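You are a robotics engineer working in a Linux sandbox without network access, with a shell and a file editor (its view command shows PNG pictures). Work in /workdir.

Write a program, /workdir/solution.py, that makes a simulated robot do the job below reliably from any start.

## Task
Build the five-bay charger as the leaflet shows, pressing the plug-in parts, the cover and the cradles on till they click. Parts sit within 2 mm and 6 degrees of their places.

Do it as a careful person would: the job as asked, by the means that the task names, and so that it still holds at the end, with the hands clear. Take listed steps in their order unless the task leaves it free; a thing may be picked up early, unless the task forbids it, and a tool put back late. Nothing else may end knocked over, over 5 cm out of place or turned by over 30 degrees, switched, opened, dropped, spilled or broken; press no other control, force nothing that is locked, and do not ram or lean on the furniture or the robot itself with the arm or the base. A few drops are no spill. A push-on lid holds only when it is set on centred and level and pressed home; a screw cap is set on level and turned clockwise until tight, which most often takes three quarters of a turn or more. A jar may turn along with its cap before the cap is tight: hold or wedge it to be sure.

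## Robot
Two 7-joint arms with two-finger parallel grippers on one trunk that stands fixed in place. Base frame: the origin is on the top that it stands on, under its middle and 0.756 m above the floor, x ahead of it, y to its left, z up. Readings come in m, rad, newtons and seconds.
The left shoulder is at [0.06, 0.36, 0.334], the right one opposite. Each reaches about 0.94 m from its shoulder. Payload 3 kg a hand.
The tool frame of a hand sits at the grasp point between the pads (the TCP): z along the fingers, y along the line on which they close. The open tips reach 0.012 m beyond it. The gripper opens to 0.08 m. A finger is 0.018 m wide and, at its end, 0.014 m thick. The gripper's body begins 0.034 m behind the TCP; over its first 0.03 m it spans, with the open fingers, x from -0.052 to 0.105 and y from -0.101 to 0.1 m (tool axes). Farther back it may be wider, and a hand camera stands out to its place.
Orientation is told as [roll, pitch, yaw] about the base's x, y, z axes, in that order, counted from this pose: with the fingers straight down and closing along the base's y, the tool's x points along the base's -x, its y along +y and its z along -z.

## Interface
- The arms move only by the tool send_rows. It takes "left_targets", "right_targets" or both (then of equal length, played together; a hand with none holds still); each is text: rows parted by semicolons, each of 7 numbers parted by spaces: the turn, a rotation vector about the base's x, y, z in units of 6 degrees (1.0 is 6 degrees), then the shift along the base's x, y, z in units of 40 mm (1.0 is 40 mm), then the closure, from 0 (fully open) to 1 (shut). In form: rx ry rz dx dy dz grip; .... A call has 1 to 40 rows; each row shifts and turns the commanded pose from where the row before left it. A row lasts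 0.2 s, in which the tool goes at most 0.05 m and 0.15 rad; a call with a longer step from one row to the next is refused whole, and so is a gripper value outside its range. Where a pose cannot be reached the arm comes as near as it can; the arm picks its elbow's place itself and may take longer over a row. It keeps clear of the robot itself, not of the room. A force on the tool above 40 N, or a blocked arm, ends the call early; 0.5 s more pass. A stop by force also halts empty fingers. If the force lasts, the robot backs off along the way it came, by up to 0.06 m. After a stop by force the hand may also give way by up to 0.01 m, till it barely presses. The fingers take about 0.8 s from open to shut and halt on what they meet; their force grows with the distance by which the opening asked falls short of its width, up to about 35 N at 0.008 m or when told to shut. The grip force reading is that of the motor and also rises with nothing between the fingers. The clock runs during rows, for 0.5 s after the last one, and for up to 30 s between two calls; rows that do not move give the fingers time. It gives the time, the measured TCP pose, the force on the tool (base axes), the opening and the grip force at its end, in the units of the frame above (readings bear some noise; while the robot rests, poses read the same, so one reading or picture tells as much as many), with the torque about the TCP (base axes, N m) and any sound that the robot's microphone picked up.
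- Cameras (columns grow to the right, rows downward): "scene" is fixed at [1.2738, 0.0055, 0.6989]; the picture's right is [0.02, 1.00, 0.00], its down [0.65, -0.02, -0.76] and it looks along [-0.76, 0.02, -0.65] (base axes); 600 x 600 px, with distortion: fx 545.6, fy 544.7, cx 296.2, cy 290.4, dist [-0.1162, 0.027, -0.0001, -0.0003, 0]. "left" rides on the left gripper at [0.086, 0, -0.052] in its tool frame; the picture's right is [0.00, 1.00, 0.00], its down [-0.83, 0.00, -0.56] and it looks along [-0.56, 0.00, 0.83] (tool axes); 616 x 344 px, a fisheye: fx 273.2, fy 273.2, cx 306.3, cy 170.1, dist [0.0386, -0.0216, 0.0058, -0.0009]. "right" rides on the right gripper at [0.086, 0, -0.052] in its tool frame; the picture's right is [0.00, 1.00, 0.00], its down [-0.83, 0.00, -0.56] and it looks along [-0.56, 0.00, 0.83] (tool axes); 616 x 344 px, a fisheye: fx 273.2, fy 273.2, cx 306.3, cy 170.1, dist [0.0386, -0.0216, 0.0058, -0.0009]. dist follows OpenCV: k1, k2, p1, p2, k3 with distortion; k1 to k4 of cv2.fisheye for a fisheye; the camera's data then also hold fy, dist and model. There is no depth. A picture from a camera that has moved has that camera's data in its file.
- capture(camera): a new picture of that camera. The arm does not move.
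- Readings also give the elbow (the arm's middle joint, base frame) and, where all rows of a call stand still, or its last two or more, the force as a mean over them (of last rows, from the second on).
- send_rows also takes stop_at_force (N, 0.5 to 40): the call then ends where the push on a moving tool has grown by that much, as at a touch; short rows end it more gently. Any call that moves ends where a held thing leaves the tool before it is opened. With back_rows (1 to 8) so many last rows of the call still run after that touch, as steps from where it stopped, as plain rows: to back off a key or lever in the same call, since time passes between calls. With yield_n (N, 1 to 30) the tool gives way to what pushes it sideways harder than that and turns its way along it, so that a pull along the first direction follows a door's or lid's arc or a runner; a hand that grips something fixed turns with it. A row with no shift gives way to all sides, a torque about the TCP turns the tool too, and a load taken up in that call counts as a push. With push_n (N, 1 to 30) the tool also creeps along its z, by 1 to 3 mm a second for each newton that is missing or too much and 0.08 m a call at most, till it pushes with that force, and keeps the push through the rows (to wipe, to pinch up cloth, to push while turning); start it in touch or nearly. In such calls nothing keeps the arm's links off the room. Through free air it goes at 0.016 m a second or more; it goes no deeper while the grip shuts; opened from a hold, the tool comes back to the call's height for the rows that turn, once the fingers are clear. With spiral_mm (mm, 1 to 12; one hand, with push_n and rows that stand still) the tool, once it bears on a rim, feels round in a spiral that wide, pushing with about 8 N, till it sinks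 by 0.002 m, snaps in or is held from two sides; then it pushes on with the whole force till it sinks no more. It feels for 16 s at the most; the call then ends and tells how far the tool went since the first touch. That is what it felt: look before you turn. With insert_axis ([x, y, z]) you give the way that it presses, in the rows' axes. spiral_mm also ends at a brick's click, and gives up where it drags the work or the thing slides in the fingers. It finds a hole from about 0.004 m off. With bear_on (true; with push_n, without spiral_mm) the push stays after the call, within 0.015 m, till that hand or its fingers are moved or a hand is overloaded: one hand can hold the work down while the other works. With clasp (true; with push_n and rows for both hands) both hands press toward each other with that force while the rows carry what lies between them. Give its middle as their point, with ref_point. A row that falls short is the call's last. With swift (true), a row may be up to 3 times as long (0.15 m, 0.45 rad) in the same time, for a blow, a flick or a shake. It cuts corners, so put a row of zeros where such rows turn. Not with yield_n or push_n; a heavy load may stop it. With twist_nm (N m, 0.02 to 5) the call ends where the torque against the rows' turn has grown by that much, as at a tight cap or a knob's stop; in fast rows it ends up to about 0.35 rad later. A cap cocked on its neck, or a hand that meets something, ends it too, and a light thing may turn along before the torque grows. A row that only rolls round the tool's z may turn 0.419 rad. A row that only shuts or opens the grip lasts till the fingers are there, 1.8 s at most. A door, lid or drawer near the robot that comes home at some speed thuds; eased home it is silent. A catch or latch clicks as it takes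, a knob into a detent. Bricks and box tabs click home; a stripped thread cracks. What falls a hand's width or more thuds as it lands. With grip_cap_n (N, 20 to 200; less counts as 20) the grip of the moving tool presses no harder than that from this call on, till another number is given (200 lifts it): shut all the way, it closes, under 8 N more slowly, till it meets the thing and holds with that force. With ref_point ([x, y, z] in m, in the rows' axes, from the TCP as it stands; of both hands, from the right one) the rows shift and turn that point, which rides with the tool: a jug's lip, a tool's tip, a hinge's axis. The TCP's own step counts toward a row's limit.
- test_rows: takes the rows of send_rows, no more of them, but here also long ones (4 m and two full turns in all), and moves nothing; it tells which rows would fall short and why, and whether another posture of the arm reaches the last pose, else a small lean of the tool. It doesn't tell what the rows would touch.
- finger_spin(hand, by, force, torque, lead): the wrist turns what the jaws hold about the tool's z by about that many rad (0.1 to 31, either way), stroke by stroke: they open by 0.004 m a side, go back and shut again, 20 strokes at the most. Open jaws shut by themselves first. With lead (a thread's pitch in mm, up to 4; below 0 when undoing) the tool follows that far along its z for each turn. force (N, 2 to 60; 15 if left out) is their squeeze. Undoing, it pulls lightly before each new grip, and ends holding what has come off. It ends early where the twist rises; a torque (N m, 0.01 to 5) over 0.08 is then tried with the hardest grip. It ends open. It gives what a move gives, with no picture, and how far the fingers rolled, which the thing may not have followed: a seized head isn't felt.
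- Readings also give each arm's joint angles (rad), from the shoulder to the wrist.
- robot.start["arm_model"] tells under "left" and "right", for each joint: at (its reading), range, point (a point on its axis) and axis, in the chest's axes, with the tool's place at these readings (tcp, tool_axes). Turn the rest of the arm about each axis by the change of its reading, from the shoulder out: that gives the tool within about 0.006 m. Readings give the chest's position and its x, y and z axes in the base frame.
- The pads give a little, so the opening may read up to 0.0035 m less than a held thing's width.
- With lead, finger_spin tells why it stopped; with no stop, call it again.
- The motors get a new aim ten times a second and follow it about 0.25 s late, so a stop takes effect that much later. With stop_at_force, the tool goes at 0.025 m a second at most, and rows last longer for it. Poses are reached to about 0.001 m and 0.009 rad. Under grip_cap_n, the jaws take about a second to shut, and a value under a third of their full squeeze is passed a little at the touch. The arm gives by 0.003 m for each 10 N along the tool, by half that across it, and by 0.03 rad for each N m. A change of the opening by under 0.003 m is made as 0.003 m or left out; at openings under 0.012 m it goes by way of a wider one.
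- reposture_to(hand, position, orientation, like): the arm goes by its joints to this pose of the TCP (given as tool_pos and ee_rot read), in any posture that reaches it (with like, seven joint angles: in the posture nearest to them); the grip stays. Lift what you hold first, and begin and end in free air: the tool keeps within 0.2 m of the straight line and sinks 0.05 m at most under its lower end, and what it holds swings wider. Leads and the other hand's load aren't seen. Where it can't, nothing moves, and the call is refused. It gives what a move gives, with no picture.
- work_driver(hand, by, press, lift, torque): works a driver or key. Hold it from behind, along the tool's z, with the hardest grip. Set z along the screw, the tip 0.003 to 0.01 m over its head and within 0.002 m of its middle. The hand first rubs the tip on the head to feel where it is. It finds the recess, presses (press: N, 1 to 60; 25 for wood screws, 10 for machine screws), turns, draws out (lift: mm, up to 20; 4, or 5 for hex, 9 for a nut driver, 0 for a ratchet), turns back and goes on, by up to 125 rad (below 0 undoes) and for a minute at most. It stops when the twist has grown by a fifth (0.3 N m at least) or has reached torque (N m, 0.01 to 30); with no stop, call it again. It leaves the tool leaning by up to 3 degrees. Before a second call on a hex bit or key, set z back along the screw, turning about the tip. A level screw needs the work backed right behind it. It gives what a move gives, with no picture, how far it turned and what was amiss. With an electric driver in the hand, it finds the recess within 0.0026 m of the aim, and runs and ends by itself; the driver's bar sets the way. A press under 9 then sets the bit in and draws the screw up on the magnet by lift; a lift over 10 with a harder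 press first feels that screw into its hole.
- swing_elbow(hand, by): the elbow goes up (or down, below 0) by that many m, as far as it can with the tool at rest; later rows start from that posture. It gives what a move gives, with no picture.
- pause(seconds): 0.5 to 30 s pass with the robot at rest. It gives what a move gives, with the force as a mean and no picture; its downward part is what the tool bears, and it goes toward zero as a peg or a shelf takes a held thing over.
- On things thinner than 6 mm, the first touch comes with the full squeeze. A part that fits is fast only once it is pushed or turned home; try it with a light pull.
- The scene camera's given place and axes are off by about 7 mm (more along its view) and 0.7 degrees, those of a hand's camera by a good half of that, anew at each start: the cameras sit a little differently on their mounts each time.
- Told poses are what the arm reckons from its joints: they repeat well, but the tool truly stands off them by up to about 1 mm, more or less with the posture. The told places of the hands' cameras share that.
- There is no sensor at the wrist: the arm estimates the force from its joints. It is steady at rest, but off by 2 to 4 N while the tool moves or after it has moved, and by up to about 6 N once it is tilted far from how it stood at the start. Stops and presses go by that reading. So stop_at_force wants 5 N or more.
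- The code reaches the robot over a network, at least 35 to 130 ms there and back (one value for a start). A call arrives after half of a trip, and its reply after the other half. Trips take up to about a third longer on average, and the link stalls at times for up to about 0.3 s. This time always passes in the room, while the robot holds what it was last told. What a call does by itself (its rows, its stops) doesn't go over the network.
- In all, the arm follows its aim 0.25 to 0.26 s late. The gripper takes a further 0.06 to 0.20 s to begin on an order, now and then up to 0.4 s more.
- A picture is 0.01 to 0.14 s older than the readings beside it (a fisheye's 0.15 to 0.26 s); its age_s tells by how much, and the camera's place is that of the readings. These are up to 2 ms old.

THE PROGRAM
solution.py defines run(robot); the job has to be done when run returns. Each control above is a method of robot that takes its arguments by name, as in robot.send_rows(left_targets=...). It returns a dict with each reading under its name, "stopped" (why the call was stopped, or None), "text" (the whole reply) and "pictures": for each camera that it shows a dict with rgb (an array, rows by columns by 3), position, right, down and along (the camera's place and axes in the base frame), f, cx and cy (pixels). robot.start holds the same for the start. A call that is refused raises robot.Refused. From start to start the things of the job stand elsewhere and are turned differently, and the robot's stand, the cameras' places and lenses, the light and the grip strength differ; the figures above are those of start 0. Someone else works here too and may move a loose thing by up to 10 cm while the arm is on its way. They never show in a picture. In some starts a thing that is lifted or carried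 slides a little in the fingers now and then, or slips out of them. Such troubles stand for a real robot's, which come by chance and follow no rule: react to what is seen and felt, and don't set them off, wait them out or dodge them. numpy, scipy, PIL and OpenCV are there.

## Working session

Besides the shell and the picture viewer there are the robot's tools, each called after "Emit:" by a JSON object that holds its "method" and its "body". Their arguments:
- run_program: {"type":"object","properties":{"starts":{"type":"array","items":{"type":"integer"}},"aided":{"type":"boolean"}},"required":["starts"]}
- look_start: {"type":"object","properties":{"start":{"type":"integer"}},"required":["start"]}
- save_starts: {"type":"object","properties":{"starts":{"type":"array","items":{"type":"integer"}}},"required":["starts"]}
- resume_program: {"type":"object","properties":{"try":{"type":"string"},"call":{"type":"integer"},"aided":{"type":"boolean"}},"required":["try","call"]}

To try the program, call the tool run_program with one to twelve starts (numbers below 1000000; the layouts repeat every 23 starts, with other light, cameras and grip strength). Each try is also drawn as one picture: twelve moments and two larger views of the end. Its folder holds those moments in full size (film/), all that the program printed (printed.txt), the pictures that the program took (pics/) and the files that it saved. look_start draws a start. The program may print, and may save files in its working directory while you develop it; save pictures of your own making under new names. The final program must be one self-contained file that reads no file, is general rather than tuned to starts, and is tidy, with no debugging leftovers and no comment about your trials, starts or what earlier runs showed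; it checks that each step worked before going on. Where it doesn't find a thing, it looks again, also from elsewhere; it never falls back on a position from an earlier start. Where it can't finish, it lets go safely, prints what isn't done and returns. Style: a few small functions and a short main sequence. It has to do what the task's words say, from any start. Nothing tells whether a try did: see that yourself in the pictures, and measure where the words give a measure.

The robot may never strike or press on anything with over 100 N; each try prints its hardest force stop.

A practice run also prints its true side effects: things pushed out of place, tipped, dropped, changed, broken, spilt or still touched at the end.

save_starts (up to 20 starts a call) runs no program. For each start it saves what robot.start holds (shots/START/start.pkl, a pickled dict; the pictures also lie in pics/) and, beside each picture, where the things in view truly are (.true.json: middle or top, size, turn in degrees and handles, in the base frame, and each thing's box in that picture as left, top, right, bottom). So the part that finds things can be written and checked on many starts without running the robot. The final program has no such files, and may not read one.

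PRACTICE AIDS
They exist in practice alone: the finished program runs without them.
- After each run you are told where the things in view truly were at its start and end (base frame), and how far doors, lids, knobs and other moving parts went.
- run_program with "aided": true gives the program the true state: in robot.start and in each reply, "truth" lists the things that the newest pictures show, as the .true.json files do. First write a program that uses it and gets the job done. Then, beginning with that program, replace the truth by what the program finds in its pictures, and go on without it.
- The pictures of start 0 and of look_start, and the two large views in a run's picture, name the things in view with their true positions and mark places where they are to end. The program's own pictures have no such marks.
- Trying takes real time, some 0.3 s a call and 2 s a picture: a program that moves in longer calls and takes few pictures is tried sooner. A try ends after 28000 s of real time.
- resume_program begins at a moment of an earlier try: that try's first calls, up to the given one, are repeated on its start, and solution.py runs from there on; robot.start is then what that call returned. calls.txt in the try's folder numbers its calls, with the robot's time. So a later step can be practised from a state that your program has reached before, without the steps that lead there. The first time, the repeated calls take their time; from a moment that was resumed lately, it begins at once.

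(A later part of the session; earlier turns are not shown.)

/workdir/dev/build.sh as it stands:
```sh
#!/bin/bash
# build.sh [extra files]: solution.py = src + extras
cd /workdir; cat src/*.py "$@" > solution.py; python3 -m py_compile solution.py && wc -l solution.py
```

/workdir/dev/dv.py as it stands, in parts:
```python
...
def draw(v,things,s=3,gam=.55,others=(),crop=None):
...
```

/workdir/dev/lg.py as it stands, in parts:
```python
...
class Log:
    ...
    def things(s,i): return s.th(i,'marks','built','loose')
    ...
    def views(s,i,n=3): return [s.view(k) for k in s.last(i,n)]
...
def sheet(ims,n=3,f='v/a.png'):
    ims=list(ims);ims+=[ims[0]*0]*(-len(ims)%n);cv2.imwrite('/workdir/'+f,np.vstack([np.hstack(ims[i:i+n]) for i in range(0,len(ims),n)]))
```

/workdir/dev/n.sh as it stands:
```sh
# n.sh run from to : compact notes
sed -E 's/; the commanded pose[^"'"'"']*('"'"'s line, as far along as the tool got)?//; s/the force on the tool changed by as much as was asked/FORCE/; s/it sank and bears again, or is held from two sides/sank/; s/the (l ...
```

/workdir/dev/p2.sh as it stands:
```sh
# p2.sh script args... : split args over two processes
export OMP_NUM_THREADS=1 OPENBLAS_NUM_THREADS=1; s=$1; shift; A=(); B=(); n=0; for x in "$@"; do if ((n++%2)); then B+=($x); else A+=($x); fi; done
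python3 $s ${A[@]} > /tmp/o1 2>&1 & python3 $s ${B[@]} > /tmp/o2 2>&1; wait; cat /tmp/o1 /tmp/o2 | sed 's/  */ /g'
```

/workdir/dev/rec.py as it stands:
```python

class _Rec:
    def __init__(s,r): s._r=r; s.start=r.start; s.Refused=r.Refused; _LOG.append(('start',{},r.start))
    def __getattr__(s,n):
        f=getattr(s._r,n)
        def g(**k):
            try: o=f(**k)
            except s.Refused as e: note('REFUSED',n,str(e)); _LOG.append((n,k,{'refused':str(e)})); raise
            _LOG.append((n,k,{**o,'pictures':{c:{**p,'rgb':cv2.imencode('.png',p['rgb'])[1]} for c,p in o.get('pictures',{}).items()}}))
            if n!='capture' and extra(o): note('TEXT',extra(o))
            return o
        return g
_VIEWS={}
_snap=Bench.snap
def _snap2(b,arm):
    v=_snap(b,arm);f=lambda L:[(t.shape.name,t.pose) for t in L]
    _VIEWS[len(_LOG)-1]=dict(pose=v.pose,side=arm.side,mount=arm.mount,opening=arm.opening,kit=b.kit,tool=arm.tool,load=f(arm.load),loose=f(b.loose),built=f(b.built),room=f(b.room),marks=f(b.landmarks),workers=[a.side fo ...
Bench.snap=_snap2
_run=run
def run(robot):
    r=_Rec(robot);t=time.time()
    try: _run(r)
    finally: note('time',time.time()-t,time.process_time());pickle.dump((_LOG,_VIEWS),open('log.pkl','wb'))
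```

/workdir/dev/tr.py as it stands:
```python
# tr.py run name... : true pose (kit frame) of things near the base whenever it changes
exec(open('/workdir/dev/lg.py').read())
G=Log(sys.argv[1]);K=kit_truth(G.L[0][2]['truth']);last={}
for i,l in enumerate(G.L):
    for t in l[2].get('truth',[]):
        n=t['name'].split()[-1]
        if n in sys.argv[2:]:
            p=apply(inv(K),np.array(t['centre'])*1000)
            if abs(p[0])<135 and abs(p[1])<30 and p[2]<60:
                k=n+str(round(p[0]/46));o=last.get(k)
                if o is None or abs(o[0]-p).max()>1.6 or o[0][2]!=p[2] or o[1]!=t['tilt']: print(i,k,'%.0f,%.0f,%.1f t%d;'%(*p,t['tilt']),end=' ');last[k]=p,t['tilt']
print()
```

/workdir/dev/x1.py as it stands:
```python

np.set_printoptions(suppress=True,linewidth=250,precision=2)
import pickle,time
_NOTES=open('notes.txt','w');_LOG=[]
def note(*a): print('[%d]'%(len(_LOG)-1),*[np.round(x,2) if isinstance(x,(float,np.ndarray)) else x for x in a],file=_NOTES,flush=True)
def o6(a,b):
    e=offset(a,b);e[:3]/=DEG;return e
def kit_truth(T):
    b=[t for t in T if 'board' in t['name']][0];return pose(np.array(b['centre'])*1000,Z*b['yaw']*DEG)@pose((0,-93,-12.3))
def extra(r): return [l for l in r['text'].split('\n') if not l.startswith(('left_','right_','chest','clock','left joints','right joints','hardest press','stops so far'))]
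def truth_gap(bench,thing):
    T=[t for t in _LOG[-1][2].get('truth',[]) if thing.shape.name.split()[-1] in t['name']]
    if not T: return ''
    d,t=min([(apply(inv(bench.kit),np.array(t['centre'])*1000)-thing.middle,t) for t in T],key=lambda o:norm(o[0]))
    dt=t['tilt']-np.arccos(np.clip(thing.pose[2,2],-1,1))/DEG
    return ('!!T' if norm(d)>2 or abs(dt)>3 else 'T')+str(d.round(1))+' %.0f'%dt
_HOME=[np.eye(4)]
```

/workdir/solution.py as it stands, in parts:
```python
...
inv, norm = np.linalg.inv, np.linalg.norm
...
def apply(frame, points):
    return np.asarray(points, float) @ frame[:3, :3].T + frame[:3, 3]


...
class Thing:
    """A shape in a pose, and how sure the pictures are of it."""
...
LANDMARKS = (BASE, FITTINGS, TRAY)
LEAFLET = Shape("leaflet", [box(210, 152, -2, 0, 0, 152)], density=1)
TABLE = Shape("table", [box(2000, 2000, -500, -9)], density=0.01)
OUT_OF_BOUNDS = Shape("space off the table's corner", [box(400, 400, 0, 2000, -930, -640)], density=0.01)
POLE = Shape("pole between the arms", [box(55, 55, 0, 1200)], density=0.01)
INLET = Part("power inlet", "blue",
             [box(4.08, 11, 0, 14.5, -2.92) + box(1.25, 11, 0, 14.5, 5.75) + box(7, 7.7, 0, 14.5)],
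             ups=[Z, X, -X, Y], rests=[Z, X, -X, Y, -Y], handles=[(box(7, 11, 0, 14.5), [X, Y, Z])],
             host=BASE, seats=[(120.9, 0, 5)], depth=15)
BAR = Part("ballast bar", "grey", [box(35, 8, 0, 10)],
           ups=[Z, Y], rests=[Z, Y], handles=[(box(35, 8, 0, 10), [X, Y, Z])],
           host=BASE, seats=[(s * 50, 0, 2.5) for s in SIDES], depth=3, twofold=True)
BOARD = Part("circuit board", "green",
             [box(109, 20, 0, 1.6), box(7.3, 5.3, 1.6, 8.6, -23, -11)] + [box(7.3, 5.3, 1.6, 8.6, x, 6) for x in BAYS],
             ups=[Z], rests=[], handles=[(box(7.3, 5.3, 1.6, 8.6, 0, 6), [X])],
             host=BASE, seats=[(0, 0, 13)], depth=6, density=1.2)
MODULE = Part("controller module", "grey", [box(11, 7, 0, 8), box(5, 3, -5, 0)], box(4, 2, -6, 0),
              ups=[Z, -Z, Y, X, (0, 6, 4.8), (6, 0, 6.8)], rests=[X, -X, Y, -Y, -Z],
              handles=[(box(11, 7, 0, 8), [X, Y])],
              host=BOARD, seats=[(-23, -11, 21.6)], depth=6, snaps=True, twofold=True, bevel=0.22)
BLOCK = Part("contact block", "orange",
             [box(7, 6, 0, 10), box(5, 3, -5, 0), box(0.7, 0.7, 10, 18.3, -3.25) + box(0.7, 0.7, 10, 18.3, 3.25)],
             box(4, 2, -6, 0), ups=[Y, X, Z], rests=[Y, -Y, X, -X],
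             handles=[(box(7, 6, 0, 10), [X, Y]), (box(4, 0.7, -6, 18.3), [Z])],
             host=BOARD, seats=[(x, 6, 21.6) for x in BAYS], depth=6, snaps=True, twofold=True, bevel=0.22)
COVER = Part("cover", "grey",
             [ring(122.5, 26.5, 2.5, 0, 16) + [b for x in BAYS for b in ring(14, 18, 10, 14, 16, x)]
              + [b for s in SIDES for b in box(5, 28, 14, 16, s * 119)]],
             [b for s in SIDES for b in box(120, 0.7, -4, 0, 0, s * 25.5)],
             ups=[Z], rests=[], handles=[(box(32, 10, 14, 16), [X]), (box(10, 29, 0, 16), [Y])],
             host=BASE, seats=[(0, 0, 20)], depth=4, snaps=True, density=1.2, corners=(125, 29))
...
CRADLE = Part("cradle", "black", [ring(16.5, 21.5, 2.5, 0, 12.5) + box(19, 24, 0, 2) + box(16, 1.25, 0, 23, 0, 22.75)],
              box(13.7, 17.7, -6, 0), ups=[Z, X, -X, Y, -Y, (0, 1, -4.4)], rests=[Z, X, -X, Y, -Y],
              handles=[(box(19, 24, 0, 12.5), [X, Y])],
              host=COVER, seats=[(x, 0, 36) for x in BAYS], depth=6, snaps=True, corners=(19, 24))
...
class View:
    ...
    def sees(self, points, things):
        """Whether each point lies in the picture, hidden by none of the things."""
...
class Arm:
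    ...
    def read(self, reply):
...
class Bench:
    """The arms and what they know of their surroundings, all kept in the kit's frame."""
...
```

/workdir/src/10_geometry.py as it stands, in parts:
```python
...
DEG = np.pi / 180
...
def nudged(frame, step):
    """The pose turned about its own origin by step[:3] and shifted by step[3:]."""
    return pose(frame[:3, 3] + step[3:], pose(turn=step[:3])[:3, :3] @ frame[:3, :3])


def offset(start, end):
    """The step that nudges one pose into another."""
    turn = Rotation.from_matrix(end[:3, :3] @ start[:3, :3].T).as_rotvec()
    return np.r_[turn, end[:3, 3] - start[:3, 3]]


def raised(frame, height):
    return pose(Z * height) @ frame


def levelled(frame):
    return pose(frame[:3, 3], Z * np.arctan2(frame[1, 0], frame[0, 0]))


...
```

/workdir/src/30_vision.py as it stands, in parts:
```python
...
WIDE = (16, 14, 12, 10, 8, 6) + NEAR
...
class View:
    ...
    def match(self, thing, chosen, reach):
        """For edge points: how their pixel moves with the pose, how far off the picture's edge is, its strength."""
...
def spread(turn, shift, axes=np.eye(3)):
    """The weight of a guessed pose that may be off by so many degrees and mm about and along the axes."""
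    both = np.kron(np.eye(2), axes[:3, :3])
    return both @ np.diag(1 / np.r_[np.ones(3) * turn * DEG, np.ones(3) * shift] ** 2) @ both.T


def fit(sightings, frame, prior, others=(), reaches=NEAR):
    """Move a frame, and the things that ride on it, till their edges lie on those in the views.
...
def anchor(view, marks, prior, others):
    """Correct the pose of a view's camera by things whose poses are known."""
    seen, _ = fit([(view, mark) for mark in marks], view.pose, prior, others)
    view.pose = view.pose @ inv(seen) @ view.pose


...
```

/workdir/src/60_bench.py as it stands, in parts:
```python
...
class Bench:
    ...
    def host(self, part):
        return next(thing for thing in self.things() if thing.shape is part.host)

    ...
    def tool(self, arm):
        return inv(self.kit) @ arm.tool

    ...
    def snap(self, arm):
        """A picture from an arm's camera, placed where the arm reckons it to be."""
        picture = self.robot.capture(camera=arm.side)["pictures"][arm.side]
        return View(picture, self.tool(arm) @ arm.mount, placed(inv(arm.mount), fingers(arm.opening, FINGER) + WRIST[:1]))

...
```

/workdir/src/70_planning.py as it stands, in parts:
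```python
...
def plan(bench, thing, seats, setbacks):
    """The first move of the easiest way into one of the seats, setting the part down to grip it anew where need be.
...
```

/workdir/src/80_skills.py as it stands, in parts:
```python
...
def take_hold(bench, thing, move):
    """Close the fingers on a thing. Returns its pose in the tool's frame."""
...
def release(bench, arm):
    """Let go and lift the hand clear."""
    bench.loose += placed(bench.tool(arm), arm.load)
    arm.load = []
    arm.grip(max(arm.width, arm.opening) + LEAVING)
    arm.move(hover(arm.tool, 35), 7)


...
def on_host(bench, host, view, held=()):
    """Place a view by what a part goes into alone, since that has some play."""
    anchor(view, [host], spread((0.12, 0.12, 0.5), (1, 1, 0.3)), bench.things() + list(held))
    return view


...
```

```bash
cd /workdir && bash dev/n.sh 016_start1 200 215 150; bash dev/n.sh 016_start1 614 990 150 | grep -v -E 'last look|inspect|TEXT|set '
```

```text
[203] load [-.01 -.01 .01 -.7 .02 -.88] .55 21.3 T[.8 -.9 .7] 1
[203] line [-.1 -.12 .23 .44 -1.19 -11.74] .69
[205] load [-.01 -.01 .01 .01 -.03 -.01] .74 21.3 T[.9 -.3 .2] 1
[205] line [.11 .04 -.18 .72 .05 -.14] .68
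[207] load [-.02 -.01 .01 .02 -.01 .] .74 21.3 T[-.2 .3 -.1] 1
[207] line [.15 .04 -.16 -.72 -.5 -.5] .69
[209] load [-.01 -.01 .01 .01 -.02 -.01] .74 21.3 T[-.2 .1 .] 1
[209] line [.11 .09 .39 -.11 .3 .94] .67
[210] TEXT ["stop 12: FORCE"]
[210] down [-.04 -.14 -.39 .45 -.27 3.75] [.7 .7 2.9] 
[211] TEXT ['went: [-.0024, -.0001, -.0016]', 'stop 12: sank']
[212] spiral [.01 -1.25 .3 -1.55 -.77 2.15] [.8 -.3 1.9]
[213] TEXT ['heard: snap']
[214] push [-.58 -2.24 .29 -1.45 -.47 -1.45] [.5 -1 30.9] True [-.22 .11 -1.]
[614] plan 4.4 left 48.0 [0 0 -8.] twist 0 tilt [0, 0, 0] [92 0 36.] [0 0 1.]
[619] gripped 48.0 47.5 [-.24 .24 .29] [-.2 .4 .5]
[624] load [-.05 -.03 .07 0 -.23 -.06] .64 47.5 T[-.6 -.7 -.] -0
[624] line [.03 -.02 .17 -.37 -.38 -11.83] .58
[626] load [-.04 -.03 .04 .01 -.06 -.04] .62 47.5 T[-.3 -0 .3] -0
[626] line [-.11 .17 -.27 -.17 .37 .25] .5
[627] down [.18 -.08 .27 1.03 -.86 5.25] [-1.9 1.3 2.5] 
[629] spiral [.2 .2 .1 1.33 2.84 5.25] [-2.3 .2 2.1]
[629] TROUBLE the cradle does not go into its seat
[634] load [-.02 -.03 0 .04 .03 .] .59 47.5 T[-.4 .3 .1] -0
[634] line [.14 -.22 -.08 .03 .84 -12.4] .78
[636] load [-.01 -.02 -0 -.03 0 -.07] .52 47.5 T[.7 .2 .5] 0
[636] line [.33 .23 -.12 -.3 -1.16 .27] .72
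[649] plan 5.17 left 48.0 [0 0 -8.] twist 0 tilt [0, 0, 0] [92 0 36.] [0 0 1.]
[654] gripped 48.0 47.5 [.51 .27 .44] [-.2 .6 .3]
[659] load [-.02 -.04 .02 -.28 -.21 -.43] .67 47.5 T[.4 .5 -.8] -0
[659] line [-.01 .03 -.03 .05 .12 -12.79] .52
[661] load [-.01 -.03 .01 0 -.04 -.04] .63 47.5 T[.9 -.5 -.9] -0
[661] line [-.05 .08 -.03 1.05 0 -.07] .46
[663] load [-0 -.02 .01 .01 -.02 -.02] .61 47.5 T[.8 .8 .2] -0
[663] line [-.03 .01 -.02 -.92 .26 .31] .46
[665] load [0 -.02 0 .01 .01 -.01] .63 47.5 T[.2 -.2 -.3] -0
[665] line [-.06 .07 -.05 .18 -.2 .4] .46
[666] down [.09 -.02 .05 .22 -.05 4.51] [-1.8 .5 2.2] 
[668] spiral [-.36 -.8 -.3 -2.78 .75 4.41] [-1.1 -.4 .9]
[670] push [-.54 -1.47 -.43 -2.48 .65 4.21] [-2.2 .7 31.9] False [-.24 .08 -1.]
[672] push [-.73 -2.21 -.33 -2.48 .85 4.11] [-2.8 -.6 31.4] False [-.28 .09 -1.]
[674] push [-.83 -2.77 .23 -2.88 1.25 4.21] [5.9 -1.8 6.7] False [-.34 .08 -1.]
[676] push [-.94 -3.33 .22 -2.48 1.25 3.71] [.4 .5 29.8] False [-.22 .04 -1.]
[678] TROUBLE the cradle is not home
[685] plan 4.88 left 38.0 [0 0 -8.] twist 0 tilt [0, 0, 0] [0 0 36.] [0 0 1.]
[690] gripped 38.0 37.2 [.62 .9 -.03] [-.8 1.3 -.1]
[695] load [-.05 .01 .05 .01 -.1 .01] .71 37.2 T[-.6 .1 -.6] -0
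[695] line [.07 -.05 .38 -.82 .6 -12.31] .59
[697] load [-.01 -.01 -.02 .03 -.02 .01] .56 37.2 T[0 -.4 -1.] -0
[697] line [.11 .17 -.15 .76 -.61 .12] .6
[699] load [-.03 0 .02 -.08 -.02 -.07] .7 37.2 T[-.2 -.5 -1.1] -0
[699] line [.13 .18 -.07 -.1 -.13 .15] .58
[700] down [-.07 -.13 .06 .36 -.15 5.65] [-.6 .9 1.8] 
[702] spiral [-.08 .62 -.62 .96 1.45 2.75] [-1.1 -1.6 1.]
[704] push [-.33 .05 -.62 .66 1.25 1.65] [-3.9 -1.1 31.5] True [-.23 .1 -1.]
[713] SEATED cradle [-.07 .13 -.25 .05 -.05 .92] .81
[719] plan 4.4 left 38.0 [0 0 -8.] twist 0 tilt [3, 0, 0] [92 0 36.] [0 0 1.]
[724] gripped 38.0 37.2 [-.46 -.48 -.23] [-.5 -.3 .9]
[727] load [.04 .03 -.04 -.03 -.14 -.02] .69 37.2 T[1.2 .5 -.6] -0
[727] line [.03 -.05 .06 .83 .84 -11.31] .59
[729] load [-.02 -.05 0 .25 .02 .28] .6 37.2 T[.4 -.1 -.4] -0
[729] line [.02 -.13 -.05 .2 -1.29 .12] .63
[731] load [.03 .03 -.02 -.28 -.06 -.33] .72 37.2 T[1.1 -.2 -1.1] -0
[731] line [.06 -.14 -.01 -.37 .65 -.91] .65
[733] load [-.01 -.04 0 .44 .08 .51] .57 37.2 T[1.2 -.6 -.3] -0
[733] line [.06 -.12 -.03 .78 -.47 1.07] .65
[735] load [.03 .03 -.02 -.41 -.07 -.51] .72 37.2 T[-.6 -.2 -.9] 1
[735] line [-.15 .46 -.07 -1.73 .49 -.63] .64
[737] load [.01 .03 0 -.02 -.02 .] .72 37.2 T[.9 .6 -1.] -0
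[737] line [.08 -.17 -.01 1.59 -.06 -.36] .62
[739] down [-.16 .1 .01 .47 .11 4.96] [.2 .2 2.2] 
[741] spiral [-.01 -.76 -.11 -2.53 -.09 5.16] [.8 -2 2.4]
[741] TROUBLE the cradle does not go into its seat
[744] load [.03 .01 -.01 .02 0 .03] .71 37.2 T[.5 -.6 .3] 0
[744] line [.09 -.29 -.02 -.97 -.08 -12.31] .89
[746] load [.01 .02 0 -.04 -.01 -.03] .68 37.2 T[.6 .3 -1.4] -0
[746] line [.03 .02 .1 .41 .33 -.16] .88
[756] plan 5.11 left 48.0 [0 0 -8.] twist 0 tilt [9, 0, 0] [92 0 36.] [0 0 1.]
[761] gripped 48.0 47.5 [.08 .62 .9] [-.2 0 1.6]
[764] load [.01 .01 -.01 -.18 .06 -.27] .53 47.5 T[-.7 .6 .2] -0
[764] line [.12 .02 -.19 -.73 .63 -11.31] .53
[766] load [0 -.01 .01 -0 .03 -.04] .62 47.5 T[-.6 1.3 -.2] -0
[766] line [.06 -0 -.19 .13 .43 -.62] .5
[767] down [.04 .03 .19 .41 .09 4.62] [-.2 .5 1.1] 
[769] spiral [.01 .49 .42 2.31 .29 4.82] [-.8 -.8 1.7]
[771] push [-.26 -.24 .18 2.41 -.41 4.42] [-4.8 -.4 30.9] False [-.24 .08 -1.]
[773] push [-.55 -1.05 .4 2.11 -.01 4.32] [.1 .6 31.7] False [-.33 .07 -1.]
[775] push [-.35 -1.34 .86 -1.99 .99 4.32] [5.9 -3 7.] False [-.33 .08 -1.]
[777] push [-.5 -1.85 .85 -.89 .59 4.02] [-2.3 2.3 30.9] False [-.21 .02 -1.]
[779] TROUBLE the cradle is not home
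[786] plan 5.26 left 48.0 [0 0 -8.] twist 0 tilt [0, 0, 0] [46 0 36.] [0 0 1.]
[791] gripped 48.0 47.5 [-.8 .17 -.38] [-.9 .1 .6]
[796] load [-.03 -.02 .01 .18 .06 .22] .56 47.5 T[-.6 -.2 -.8] -0
[796] line [0 -.05 -.29 -.9 -.47 -12.33] .53
[798] load [-.02 -.02 -.01 .01 .01 -.01] .49 47.5 T[-.8 1.5 -.4] -0
[798] line [-.03 -.09 -0 -.16 .47 .51] .79
[799] down [-.02 .09 0 .71 -.51 5.49] [-1.1 -1 1.7] 
[801] spiral [-.31 -.1 .12 .21 -.11 2.39] [.2 -1.5 .9]
[803] push [-.48 -.68 .18 .21 -.01 .99] [.2 -1.4 31.3] True [-.23 .09 -1.]
[805] TROUBLE the cradle is not home
[812] SEATED cradle [-.03 -.27 -.14 -.15 -.07 1.12] .8
[818] plan 4.47 left 48.0 [0 0 -8.] twist 0 tilt [9, 0, 0] [92 0 36.] [0 0 1.]
[823] gripped 48.0 47.5 [.18 -.31 .32] [-1 -.7 2.2]
[826] load [-.01 -0 .02 .51 -.22 .64] .69 47.5 T[-.6 1.1 -.5] -0
[826] line [-.16 .02 -.08 -.17 1.18 -12.21] .62
[828] load [-0 -.01 0 .01 -.04 -.02] .62 47.5 T[-.2 1.5 -.4] -0
[828] line [.2 -.24 .14 .5 .57 .82] .35
[830] load [.01 0 -0 .01 -.02 -.01] .61 47.5 T[-.9 1.1 -.1] -0
[830] line [-.02 .45 .06 -.96 -.63 -.61] .73
[832] load [-0 -0 .01 .01 -0 -.02] .61 47.5 T[.1 1.2 -.] 1
[832] line [-.19 -.28 .05 .72 .14 -.07] .44
[833] down [0 .33 -.05 .16 -.72 4.96] [-.6 -.4 1.8] 
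[835] spiral [-.36 .57 -.17 2.16 .88 5.06] [-1.1 -.9 1.1]
[835] TROUBLE the cradle does not go into its seat
[838] load [-.02 -.01 .03 -0 .05 -.06] .67 47.5 T[.1 -.5 .] 0
[838] line [-.08 .13 .15 -.42 -.96 -11.78] .96
[840] load [-.01 -.01 .01 .01 -0 -.02] .59 47.5 T[.2 -.3 .5] 0
[840] line [.07 .08 .18 .34 .12 .12] .94
[850] plan 5.23 left 48.0 [0 0 -8.] twist 0 tilt [9, 0, 0] [-92 0 36.] [0 0 1.]
[855] gripped 48.0 47.5 [-.47 -.21 -.28] [-2.2 3.2 .9]
[860] load [.01 .03 -.01 -.23 -.15 -.27] .73 47.5 T[1.3 -.1 -.6] -0
[860] line [-.24 -.11 .28 .82 .28 -12.02] .52
[862] load [-.02 -.01 .02 -.03 -.01 -.02] .57 47.5 T[1.1 -.1 -1.1] -0
[862] line [.26 .15 -.65 .02 -.34 -.55] .49
[863] down [-.23 -.33 .54 .04 -.49 1.95] [-2.8 -.1 10.] 
[865] push [-.5 -.65 .42 -.16 -.49 .95] [-6.9 2.5 31.9] True [-.21 .13 -1.]
[874] SEATED cradle [-.57 -.2 .22 .14 .07 .89] .75
[880] plan 4.73 left 48.0 [0 0 -8.] twist 0 tilt [0, 0, 0] [92 0 36.] [0 0 1.]
[885] gripped 48.0 47.9 [.05 -.09 -.08] [.3 .5 .3]
[890] load [-0 .04 .02 .02 .15 .05] .55 47.5 T[.6 -0 -.5] 1
[890] line [.03 -0 -.1 .7 .02 -12.31] .54
[892] load [0 .03 .01 -.03 .07 -.02] .53 47.5 T[.1 -.2 -.4] 1
[892] line [-.02 .05 .16 .33 -.38 .51] .48
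[894] load [-.01 .03 .02 -0 .02 .02] .55 47.5 T[.1 -.3 -.7] 1
[894] line [.02 .09 .19 .03 -.27 .62] .46
[895] down [.04 -.09 -.19 .9 -.1 5.48] [-.7 -1.4 .7] 
[897] spiral [.64 -.79 -.25 -2.2 -.5 5.48] [-.4 -.7 -.3]
[897] TROUBLE the cradle does not go into its seat
[902] load [.01 .03 -0 .03 -0 .06] .58 47.5 T[-.1 .6 -.5] 1
[902] line [-.01 .02 -.29 -.17 .3 -12.59] .0
[904] load [.02 .03 -0 -.02 -.01 -.01] .52 47.5 T[.3 .3 .3] 1
[904] line [0 .09 .23 .57 .07 .06] .0
[916] plan 5.33 left 48.0 [0 0 -11.] twist 0 tilt [20, 20, 20] [92 0 36.] [0 0 1.]
[921] gripped 48.0 47.5 [.04 .06 -.16] [-.5 -.3 2.7]
[926] load [.03 .01 -.08 -.01 -.27 .03] .59 47.5 T[-.9 .9 -1.1] -0
[926] line [.12 .25 .2 -.7 1.73 -12.11] .8
[928] load [.02 .01 -.04 -.02 -.06 .01] .58 47.5 T[.2 1.2 -.5] 1
[928] line [-.12 -.38 .27 .25 -.74 .04] .84
[930] load [.01 .01 -.04 -.02 -.05 .02] .64 47.5 T[.1 1.4 -.4] -0
[930] line [.09 .14 -.24 .8 .47 .17] .81
[932] load [0 .01 -.01 -.02 .01 -.] .58 47.5 T[.1 .9 -.2] -0
[932] line [.07 .09 -.27 -.69 -.31 .12] .75
[933] down [-.21 -.31 .14 .86 .26 5.39] [-1.3 .7 3.6] 
[935] spiral [-.29 -.57 .21 -1.94 .06 5.29] [.8 -.3 1.5]
[935] TROUBLE the cradle does not go into its seat
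[940] load [-.02 .01 .01 -.01 -.01 .01] .57 47.5 T[.1 .2 -.3] -0
[940] line [.19 .02 -.03 -.6 .85 -12.04] .0
[942] load [-.02 0 .01 0 .01 .01] .54 47.5 T[.4 .3 -1.3] -0
[942] line [.14 .01 .03 .09 -.61 -.03] .0
[954] plan 6.1 left 48.0 [0 0 -13.] twist 0 tilt [8, 30, 30] [92 0 36.] [0 0 1.]
[959] gripped 48.0 47.9 [-.04 .26 .32] [.1 .7 1.3]
[964] load [-.03 .02 .03 .69 .02 .86] .42 47.9 T[.1 -.1 -.4] 1
[964] line [.23 .08 -.1 -.57 1.23 -11.98] .54
[966] load [0 .01 -0 .05 0 .05] .38 47.9 T[-.3 -.1 -.] 1
[966] line [.15 .13 -.27 .8 .26 1.21] .49
[968] load [.01 .02 -.01 .03 0 .03] .48 47.9 T[-.9 -.7 -.2] -1
[968] line [-.52 -.15 .4 -.91 -.85 -.07] .49
[970] load [-0 .01 0 -.02 .02 -.04] .44 47.9 T[-.9 -1.1 .1] 1
[970] line [.18 .09 -.1 -.49 .02 -.69] .56
[971] down [-.38 -.01 -.1 .15 .58 5.1] [-1.1 -.8 2.5] 
[973] spiral [-.15 .35 -.1 .85 2.08 1.8] [-2.4 -.8 2.8]
[975] push [-.4 -.44 -.18 .55 1.58 .2] [-5.7 -.9 31.8] True [-.24 .08 -1.]
[986] SEATED cradle [-.3 .46 .18 -.16 -.03 .97] .74
```

```bash
cd /workdir; bash dev/n.sh 016_start17 176 228 170; for r in 016_start{5,15,3,4,9,13} 015_start{2,7,8,14,5}; do echo -n "$r: "; python3 dev/tr.py $r board | tr ';' '\n' | awk '{printf "%s:%s%s ", $1,$3,$4}' | cut -c1-330; echo; done
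```

```text
[176] gripped 14.6 13.7 [.07 .42 .56] [1.5 1.1 1.5]
[179] load [.16 -.02 -.03 -.05 -.12 -.17] .62 13.7 T[.8 0 -.7] -0
[179] line [-.15 .24 -.25 .08 .22 -11.63] .72
[181] load [.03 -.01 .05 .01 .01 -.04] .49 13.7 T[.7 .5 -.5] -0
[181] line [.25 .07 .29 -.08 -.52 .01] .8
[183] load [-.01 .01 .02 .05 0 .03] .48 13.7 T[.6 .2 -.4] -0
[183] line [.11 -.37 -.24 .06 .7 -.05] .77
[185] load [.01 -0 -.01 -.01 .01 -.03] .53 13.7 T[.5 .2 -.3] 1
[185] line [-.26 .27 .34 -.48 -.46 .04] .8
[186] down [.15 -.24 -.34 .25 .38 .39] [.4 1 6.5] 
[188] push [.29 -.32 -.34 .35 .58 .39] [1.1 1.3 1.9]
[197] SEATED board [.26 -0 -.16 .71 .14 .09] .71
[203] inspect module [337.95 146.21 7.01] 16 ([338.3, 145.8, 7.1], .64
[203] plan 6.44 left 22.0 [0 0 -7.] twist 0 tilt [10, 10, 10] [-23 -11 21.6] [0 0 1.]
[206] last look [-.03 -.08 -0 -.26 .32 -.07] .66 .64 85
[208] gripped 22.0 21.1 [.02 .57 -.03] [-.6 -1.7 -1.2]
[213] load [-.02 0 .01 .26 -0 .35] .49 21.1 T[1.1 1 .3] -0
[213] line [.11 -.24 -.45 .74 1.22 -11.96] .61
[215] load [-.03 -.01 .02 -.13 -.01 -.19] .49 21.1 T[.7 -0 .2] 1
[215] line [.14 .24 .13 .25 .37 -.13] .68
[216] down [-.1 -.45 -.04 .59 -.99 3.13] [-1.3 .6 8.5] 
[217] TEXT ['heard: snap']
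[218] push [-.88 -.87 -.05 .59 -.79 -1.37] [-1.4 -2.1 30.7] True [-.16 .19 -1.]
[227] SEATED module [.58 1.19 -1.38 0 -.2 .06] .6
016_start5: 178:-1,-0,38.3t0 180:0,-1,26.3t0 182:0,-1,17.3t0 288:-1,1,17.3t0 584:-1,-1,17.3t0 644:1,-0,17.3t0 : 

016_start15: 197:2,-0,33.3t8 199:1,-1,21.3t8 201:2,-2,17.3t0 202:1,-0,17.3t0 236:2,-2,17.3t0 667:0,1,17.3t0 721:2,-0,17.3t0 : 

016_start3: 175:-1,0,37.3t0 176:-1,0,38.3t0 177:-0,-0,26.3t0 179:1,-0,17.3t0 215:-2,-2,18.3t3 216:-0,-1,18.3t2 217:-0,-1,18.3t1 219:-0,-1,17.3t0 273:1,-0,18.3t0 274:1,-0,17.3t0 406:-1,-2,17.3t0 571:-0,-0,17.3t0 : 

016_start4: 198:1,-0,39.3t0 200:0,-2,26.3t0 202:0,-2,17.3t0 237:-2,-2,17.3t0 330:-1,1,17.3t0 373:0,-2,17.3t0 374:0,-2,17.3t1 375:0,-2,17.3t0 547:-2,-2,17.3t0 : 

016_start9: 174:-0,1,38.3t0 176:1,-1,26.3t0 178:1,-1,25.3t0 180:1,-1,21.3t2 181:2,2,17.3t0 326:2,-1,17.3t0 541:2,-1,17.3t1 542:2,0,17.3t0 569:1,-1,17.3t0 : 

016_start13: 174:-1,-1,38.3t0 176:-1,-1,26.3t0 178:-1,-1,18.3t0 211:-2,1,18.3t0 213:-2,1,17.3t0 214:-2,1,18.3t0 271:-0,-0,18.3t0 273:1,-1,17.3t0 274:1,-1,18.3t0 309:1,-1,17.3t0 310:1,-1,18.3t0 385:1,-1,17.3t0 386:1,-1,18.3t0 466:1,-2,17.3t0 467:0,-2,18.3t0 543:-1,-1,18.3t0 545:-1,-1,17.3t0 546:-1,-1,18.3t0 583:-1,-1,17.3t0 584:-1,-1,18.3t0 6

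015_start2: 189:-1,-0,38.3t0 191:1,-0,26.3t0 193:0,-1,27.3t0 197:1,-2,18.3t1 198:1,-2,18.3t0 228:-0,1,18.3t0 230:-0,1,17.3t0 231:-0,1,18.3t0 262:-0,1,17.3t0 263:-0,1,18.3t1 264:-0,1,18.3t0 323:1,-1,18.3t0 324:1,-1,18.3t1 325:1,-1,17.3t0 326:1,-1,18.3t0 379:2,-0,17.3t0 380:1,-1,18.3t0 463:-0,1,18.3t0 465:-0,1,17.3t0 466:-0,1,18.3t0 495:-0,1,

015_start7: 172:-0,-1,38.3t0 174:1,-1,27.3t0 178:-0,-1,18.3t0 211:-1,1,18.3t0 329:-0,1,18.3t1 330:-0,1,18.3t0 587:1,-1,18.3t0 723:-0,1,18.3t0 : 

015_start8: 168:-1,-1,38.3t0 170:0,0,26.3t0 172:-0,-1,17.3t0 247:-1,2,17.3t0 306:0,2,17.3t1 307:0,2,17.3t0 468:2,0,17.3t0 470:2,0,17.3t1 471:1,1,17.3t0 560:-1,1,17.3t0 : 

015_start14: 170:1,0,38.3t0 172:1,-3,26.3t0 176:1,-2,17.3t0 324:1,-0,18.3t0 325:1,-0,17.3t0 : 

015_start5: 170:-1,-0,38.3t0 171:-1,-0,39.3t0 172:-1,-0,25.3t0 174:0,-1,26.3t0 176:1,-2,17.3t0 235:-1,-1,17.3t0 238:-2,-1,18.3t1 239:-1,-0,17.3t0 253:0,-1,18.3t0 254:0,-1,17.3t0 349:-1,1,17.3t0 351:-0,0,18.3t1 352:-0,0,17.3t0 : 
```

```bash
cd /workdir && cat > dev/res.py <<'EOF'
# res.py run call script : solution.py = src + state of that moment + script (defines test(bench))
exec(open('/workdir/dev/lg.py').read())
import base64,os
G=Log(sys.argv[1]);i=int(sys.argv[2]);j=min(k for k in G.V if k>i);d=dict(G.V[j]);d['mounts']={v['side']:v['mount'] for k,v in G.V.items() if k<=j or k>100}
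open('/tmp/state.py','w').write('''
import base64
_S=pickle.loads(base64.b64decode(%r))
_SH={x.name:x for x in (*LANDMARKS,INLET,BAR,BOARD,MODULE,BLOCK,COVER,CRADLE,LEAFLET,TABLE,OUT_OF_BOUNDS,POLE)}
def tru(bench,*names):
    T=_LOG[-1][2].get('truth',[]);return [(t['name'].split()[-1],apply(inv(_S['kit']),np.array(t['centre'])*1000).round(1),t['tilt']) for t in T if t['name'].split()[-1] in names]
def run(robot):
    b=Bench(robot);b.kit=_S['kit'];b.loose,b.built,b.room,b.landmarks=[[Thing(_SH[n],f) for n,f in _S[x]] for x in('loose','built','room','marks')]
    b.workers=[b.arms[x=='right'] for x in _S['workers']]
    for a in b.workers: a.mount=_S['mounts'][a.side]
    test(b)
'''%base64.b64encode(pickle.dumps(d)))
os.system('bash /workdir/dev/build.sh dev/x1.py /tmp/state.py %s dev/rec.py'%sys.argv[3])
EOF
sed -n '225,231p' runs/016_start17/calls.txt | cut -c1-150; cat > /tmp/t.py <<'EOF'
exec(open('/workdir/dev/lg.py').read())
G=Log('016_start17');ims=[]
for i in (197,227,280):
    for v in G.views(i):
        for x in (-103,103):
            p=np.array([x,-14,14.])
            if v.sees(p[None],[])[0]: ims.append(draw(v,[],7,crop=(p,160)));print(i,x,v.eye)
sheet(ims[:12],4)
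EOF
python3 /tmp/t.py
```

```text
225 377.9 s capture
226 379.3 s reposture_to
227 379.4 s capture
228 384.4 s reposture_to
229 384.6 s capture
230 386.0 s reposture_to
231 386.1 s capture
197 -103 [ 94.99 112.69 206.85]
197 103 [ 94.99 112.69 206.85]
197 -103 [  0.09  47.15 207.77]
197 103 [  0.09  47.15 207.77]
197 -103 [-94.31 113.19 207.71]
197 103 [-94.31 113.19 207.71]
227 -103 [ 31.74  55.83 132.05]
227 103 [ 31.74  55.83 132.05]
227 -103 [-23.95  16.46 132.51]
227 103 [-23.95  16.46 132.51]
227 -103 [-77.88  55.27 132.6 ]
227 103 [-77.88  55.27 132.6 ]
280 103 [ 62.13  84.77 136.7 ]
280 103 [ 67.99  19.19 136.7 ]
280 103 [  7.27  -9.62 136.26]
```

View /workdir/v/a.png

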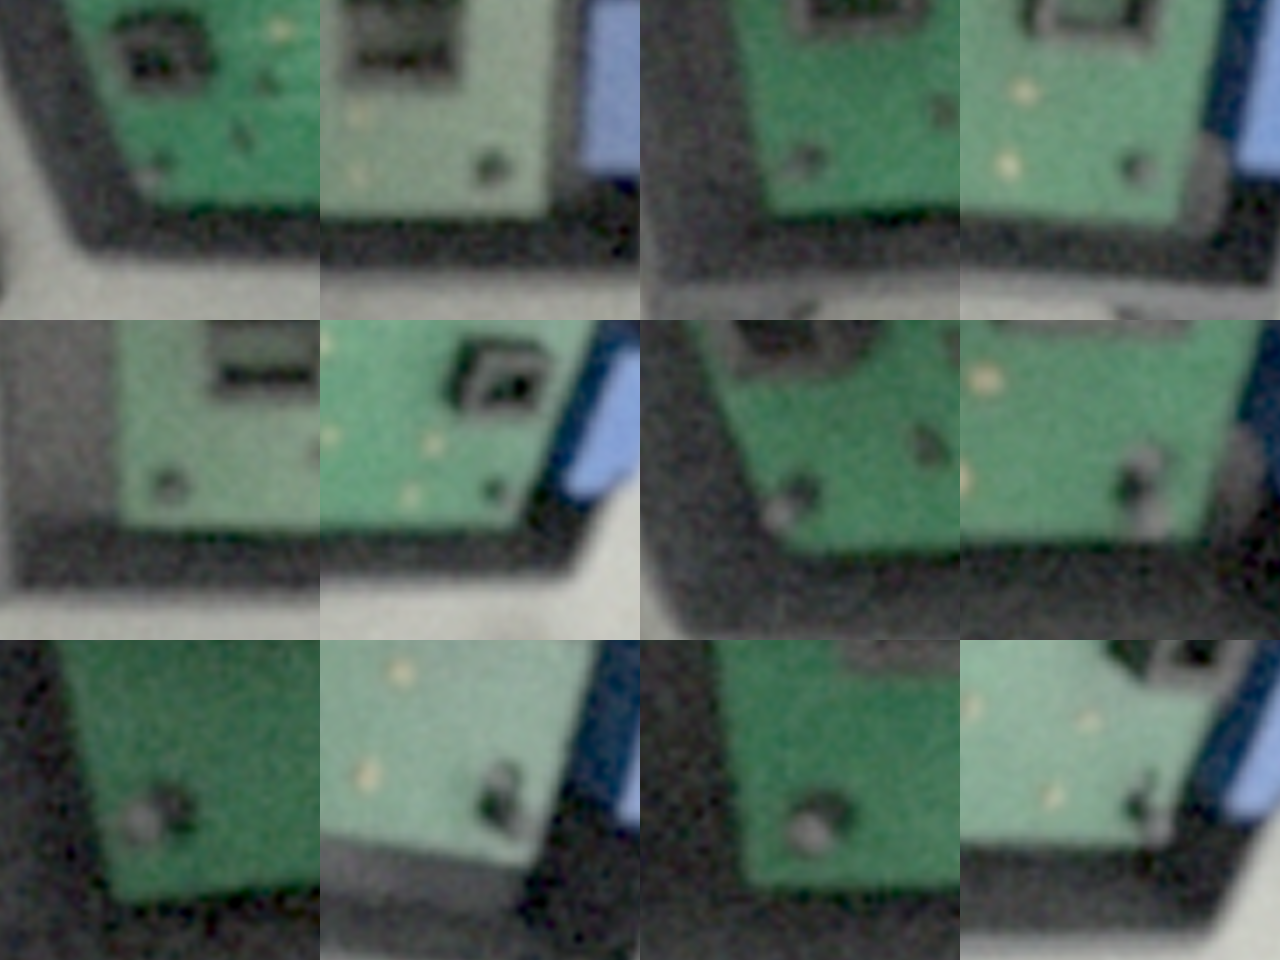

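```bash
cd /workdir && cat > dev/bo.py <<'EOF'
# board pose against the base at each SEATED check
exec(open('/workdir/dev/lg.py').read())
import re
for run in sys.argv[1:]:
    G=Log(run);print('==',run)
    for l in open(G.dir+'/notes.txt'):
        m=re.match(r'\[(\d+)\] SEATED (circ|contr|conta)',l)
        if m:
            i=int(m[1]);T=G.things(i);V=G.views(i);B=next(t for t in T if t.shape is BOARD);B.pose=BOARD.seats[0]
            for v in V: anchor(v,[T[0]],spread((.12,.12,.5),(1,1,.3)),T)
            f,_=fit([(v,B) for v in V],B.pose,spread(2,2),T,WIDE[4:]);e=o6(B.pose,f)
            print(i,'rx%.1f ry%.1f x%.1f y-%+.1f y+%+.1f z%.1f;'%(e[0],e[1],e[3],e[4]-103*e[2]*DEG,e[4]+103*e[2]*DEG,e[5]),end=' ')
    print()
EOF
bash dev/p2.sh dev/bo.py 016_start{17,1,3,4,13,9}
```

```text
== 016_start17
197 rx0.3 ry-0.0 x0.7 y-+0.5 y+-0.1 z0.1; 227 rx1.7 ry0.2 x0.8 y-+0.2 y++1.8 z0.3; 280 rx1.4 ry0.2 x0.7 y-+0.1 y++1.7 z-0.1; 347 rx1.6 ry0.2 x0.9 y-+0.0 y++1.8 z0.2; 406 rx1.9 ry0.3 x0.6 y-+0.3 y++1.6 z0.2; 484 rx1.9 ry0.2 x0.6 y--0.3 y++2.0 z0.3; 598 rx1.9 ry0.3 x0.9 y--0.4 y++1.8 z0.2; 
== 016_start3
190 rx0.3 ry0.0 x0.6 y-+0.6 y++0.3 z0.1; 227 rx0.6 ry0.1 x0.2 y--0.3 y+-0.4 z0.2; 282 rx0.2 ry0.1 x0.5 y--0.1 y++0.3 z-0.1; 338 rx0.9 ry0.1 x0.5 y-+0.7 y++0.2 z0.0; 418 rx0.7 ry0.0 x-0.4 y--0.4 y+-0.5 z0.2; 482 rx0.6 ry-0.1 x-0.5 y--0.2 y+-0.2 z0.3; 542 rx1.5 ry0.1 x0.0 y--0.2 y+-0.5 z0.4; 
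== 016_start13
189 rx0.2 ry0.1 x0.3 y--0.3 y+-0.1 z0.1; 223 rx0.3 ry-0.1 x-0.7 y-+0.2 y++0.5 z0.1; 283 rx-1.3 ry-0.2 x0.4 y-+0.1 y++0.1 z0.1; 319 rx-0.6 ry0.1 x0.3 y--0.3 y++0.5 z-0.0; 395 rx-0.0 ry-0.1 x0.5 y--0.8 y+-0.1 z-0.4; 476 rx-0.3 ry-0.1 x0.7 y-+0.4 y++0.5 z-0.1; 555 rx0.1 ry-0.2 x-0.9 y--0.6 y++0.1 z0.1; 
== 016_start1
185 rx-0.0 ry0.0 x-0.1 y--0.4 y+-0.4 z0.1; 223 rx1.8 ry0.2 x-0.0 y-+0.5 y+-2.4 z0.1; 277 rx0.1 ry0.1 x0.0 y--0.2 y+-2.7 z0.1; 357 rx1.4 ry0.4 x0.1 y-+0.3 y+-2.7 z0.2; 374 rx1.5 ry0.2 x-0.1 y--0.2 y+-2.7 z-0.0; 453 rx1.7 ry0.2 x0.2 y--0.4 y+-2.8 z0.1; 515 rx1.4 ry0.2 x0.5 y--0.5 y+-2.8 z0.0; 576 rx1.9 ry0.1 x0.3 y-+0.0 y+-2.8 z0.1; 
== 016_start4
213 rx0.2 ry0.0 x0.6 y-+0.4 y++0.2 z0.1; 247 rx0.4 ry-0.0 x-0.6 y--0.5 y+-0.4 z0.1; 285 rx-1.5 ry-0.0 x-0.5 y-+0.4 y++0.3 z0.1; 341 rx-1.1 ry-0.0 x-0.0 y-+0.5 y++0.3 z0.2; 411 rx0.2 ry-0.0 x0.0 y--0.2 y+-0.6 z-0.0; 472 rx-0.0 ry-0.0 x0.5 y-+0.1 y+-0.1 z0.0; 526 rx-0.0 ry-0.2 x0.5 y--0.6 y+-0.5 z0.1; 
== 016_start9
193 rx0.1 ry-0.0 x0.6 y-+0.4 y++0.1 z0.3; 223 rx0.4 ry-0.0 x0.4 y-+0.2 y++0.1 z0.2; 275 rx-0.1 ry0.0 x0.7 y-+0.2 y+-0.5 z-0.0; 336 rx-0.0 ry-0.1 x1.1 y--0.2 y+-0.4 z-0.1; 392 rx-1.2 ry-0.0 x0.5 y-+0.5 y+-0.6 z0.0; 449 rx0.1 ry-0.1 x0.7 y-+0.3 y+-0.2 z-0.1; 550 rx0.1 ry-0.1 x1.2 y-+0.0 y++0.5 z-0.1; 
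```

```bash
cd /workdir; cat > /tmp/s.py <<'EOF'

def measure(b):
    B=b.host(BLOCK);B.pose=BOARD.seats[0];V=[on_host(b,b.landmarks[0],v) for v in b.views(B.middle,150)]
    f,_=fit([(v,B) for v in V],B.pose,spread(2,2),b.things(),WIDE[4:]);e=o6(B.pose,f)
    print('rx%.1f ry%.1f x%.1f y-%+.1f y+%+.1f z%.1f;'%(e[0],e[1],e[3],e[4]-103*e[2]*DEG,e[4]+103*e[2]*DEG,e[5]),tru(b,'board','inlet'));return B,f
def test(b):
    for lift,over in ((3,0),(3,1),(5,1.5)):
        B,f=measure(b);seat=B.pose;e=offset(seat,f)
        if abs(e[4])+103*abs(e[2])<1.2: break
        B.pose=levelled(f)
        move=plan(b,B,[seat],0);arm=move.arm;held=take_hold(b,B,move);start=arm.tool
        home=b.kit@seat@inv(B.pose)@b.tool(arm)
        for g in (raised(start,lift),raised(nudged(start,offset(start,home)*(1+over)),lift),raised(home,lift),home):
            arm.move(g,1,stop_at_force=12);F=arm.force;b.snap(arm);print('  ',o6(start,arm.tool),F,tru(b,'board','inlet'))
        release(b,arm)
    else: measure(b)
EOF
python3 dev/res.py 016_start1 223 /tmp/s.py
```

```text
1460 solution.py
```

Emit:
{"method": "resume_program", "body": {"try": "016_start1", "call": 223, "aided": true}}

```text
start 1: the program ran to its end; ended at 419 s after 73 calls; force stops 0; side effects: none; picture: runs/017_start1/film.png
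truly, at the start (base frame, m): power inlet middle [0.489, 0.076, 0.009], turned 60.0 degrees; ballast bar middle [0.366, 0.093, 0.007], turned 146.0 degrees; ballast bar middle [0.715, 0.38, 0.007], turned 107.0 degrees; charger circuit board middle [0.587, 0.172, 0.014], turned 33.0 degrees; contact block middle [0.838, 0.12, -0.001], turned 80.0 degrees; contact block middle [0.867, 0.163, 0.008], turned 57.0 degrees; contact block middle [0.822, 0.384, 0.008], turned -46.0 degrees; contact block middle [0.711, 0.266, 0.008], turned 85.0 degrees; contact block middle [0.844, 0.253, 0.008], turned -112.0 degrees; controller module middle [0.865, 0.338, 0.009], turned 51.0 degrees; charger cover middle [0.532, 0.235, 0.016], turned 33.0 degrees; charger cradle middle [0.556, -0.043, 0.017], turned -68.0 degrees; charger cradle middle [0.443, -0.061, 0.017], turned 33.0 degrees; charger cradle middle [0.384, -0.172, 0.011], turned 100.0 degrees; charger cradle middle [0.457, 0.041, 0.017], turned 33.0 degrees; charger cradle middle [0.278, 0.036, 0.017], turned 1.0 degrees
truly, at the end (base frame, m): power inlet middle [0.739, 0.162, 0.014], turned 33.0 degrees; charger circuit board middle [0.639, 0.095, 0.02], turned 33.0 degrees; contact block middle [0.838, 0.12, -0.001], turned 80.0 degrees; contact block middle [0.867, 0.163, 0.008], turned 57.0 degrees; contact block middle [0.822, 0.384, 0.008], turned -46.0 degrees; contact block middle [0.711, 0.266, 0.008], turned 85.0 degrees; contact block middle [0.844, 0.253, 0.008], turned -112.0 degrees; controller module middle [0.625, 0.073, 0.026], turned 34.0 degrees; charger cover middle [0.532, 0.235, 0.016], turned 33.0 degrees; charger cradle middle [0.556, -0.043, 0.017], turned -68.0 degrees; charger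 cradle middle [0.443, -0.061, 0.017], turned 33.0 degrees; charger cradle middle [0.384, -0.172, 0.011], turned 99.0 degrees; charger cradle middle [0.457, 0.041, 0.017], turned 33.0 degrees; charger cradle middle [0.278, 0.036, 0.017], turned 1.0 degrees; charger base middle [0.638, 0.096, 0.012], turned 33.0 degrees; charger kit pallet middle [0.597, 0.157, 0.002], turned 33.0 degrees
rx1.7 ry0.2 x-0.2 y-+0.6 y+-2.4 z0.1; [('inlet', array([120.7,  -0.4,  11.1]), 0), ('board', array([ 0.3, -1.2, 17.1]), 1)]
   [-0.    0.   -0.11 -0.9  -0.3   2.2 ] [-0.4  0.4 -2.2] [('inlet', array([120.7,  -0.4,  14.1]), 1), ('board', array([-0.5, -0.7, 19.1]), 1)]
   [-0.06  0.1   0.29  0.    0.1   3.7 ] [-0.6 -0.5 -2.3] [('inlet', array([121.5,  -0.9,  15.1]), 0), ('board', array([ 0.3, -1.2, 20.1]), 1)]
   [-0.14 -0.09  0.86  0.    0.5   3.3 ] [ 0.1 -1.8 -1.8] [('inlet', array([121.5,  -0.9,  15.1]), 1), ('board', array([ 0.3, -1.2, 20.1]), 1)]
   [-0.27 -0.11  0.86  0.    0.8   0.6 ] [ 0.8 -3.5  0. ] [('inlet', array([122.1,  -0.1,  12.1]), 0), ('board', array([ 1.7, -1. , 17.1]), 1)]
rx1.8 ry0.2 x0.0 y-+0.6 y+-2.3 z0.1; [('inlet', array([122.1,  -0.1,  11.1]), 0), ('board', array([ 1.7, -1. , 17.1]), 1)]
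   [-0.09  0.15  0.12 -0.6  -0.2   1.1 ] [-0.6 -0.8 -2.6] [('inlet', array([121.5,  -0.9,  12.1]), 0), ('board', array([ 0.3, -1.2, 18.1]), 1)]
   [-0.19 -0.12  1.32 -0.5   0.1   2.8 ] [ 1.5 -5.3 -3.7] [('inlet', array([121.5,  -0.9,  14.1]), 1), ('board', array([ 0.9, -0.4, 20.1]), 1)]
   [-0.08 -0.19  1.2  -0.5   0.2   3.1 ] [ 2.1 -5.1 -4.2] [('inlet', array([121.5,  -0.9,  14.1]), 1), ('board', array([ 0.9, -0.4, 20.1]), 1)]
   [ 0.02  0.08  0.69 -0.1   0.4   1.9 ] [ 3.  -4.5 -1.7] [('inlet', array([122.1,  -0.1,  13.1]), 0), ('board', array([ 1.7, -1. , 19.1]), 1)]
rx1.8 ry0.1 x-0.0 y-+0.6 y+-2.1 z0.2; [('inlet', array([122.1,  -0.1,  11.1]), 0), ('board', array([ 1.7, -1. , 17.1]), 1)]
   [ 0.05  0.03  0.11 -0.5  -0.2   3.7 ] [-0.5  0.1 -2.9] [('inlet', array([121.5,  -0.9,  15.1]), 0), ('board', array([ 0.3, -1.2, 20.1]), 1)]
   [-0.3  -0.06  1.2  -0.7   0.2   5.1 ] [ 1.2 -3.7 -3.8] [('inlet', array([121.5,  -0.9,  16.1]), 1), ('board', array([ 0.3, -1.2, 22.1]), 1)]
   [-0.16  0.03  1.2  -0.7   0.1   5.  ] [ 0.9 -4.  -2.8] [('inlet', array([121.5,  -0.9,  16.1]), 0), ('board', array([ 0.3, -1.2, 22.1]), 1)]
   [0.33 0.01 0.68 0.   0.5  0.7 ] [-0.2 -3.9 -0.8] [('inlet', array([122.1,  -0.1,  12.1]), 0), ('board', array([ 1.7, -1. , 17.1]), 1)]
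rx1.9 ry0.5 x0.0 y-+0.6 y+-2.2 z0.7; [('inlet', array([122.1,  -0.1,  11.1]), 0), ('board', array([ 1.7, -1. , 17.1]), 1)]
```

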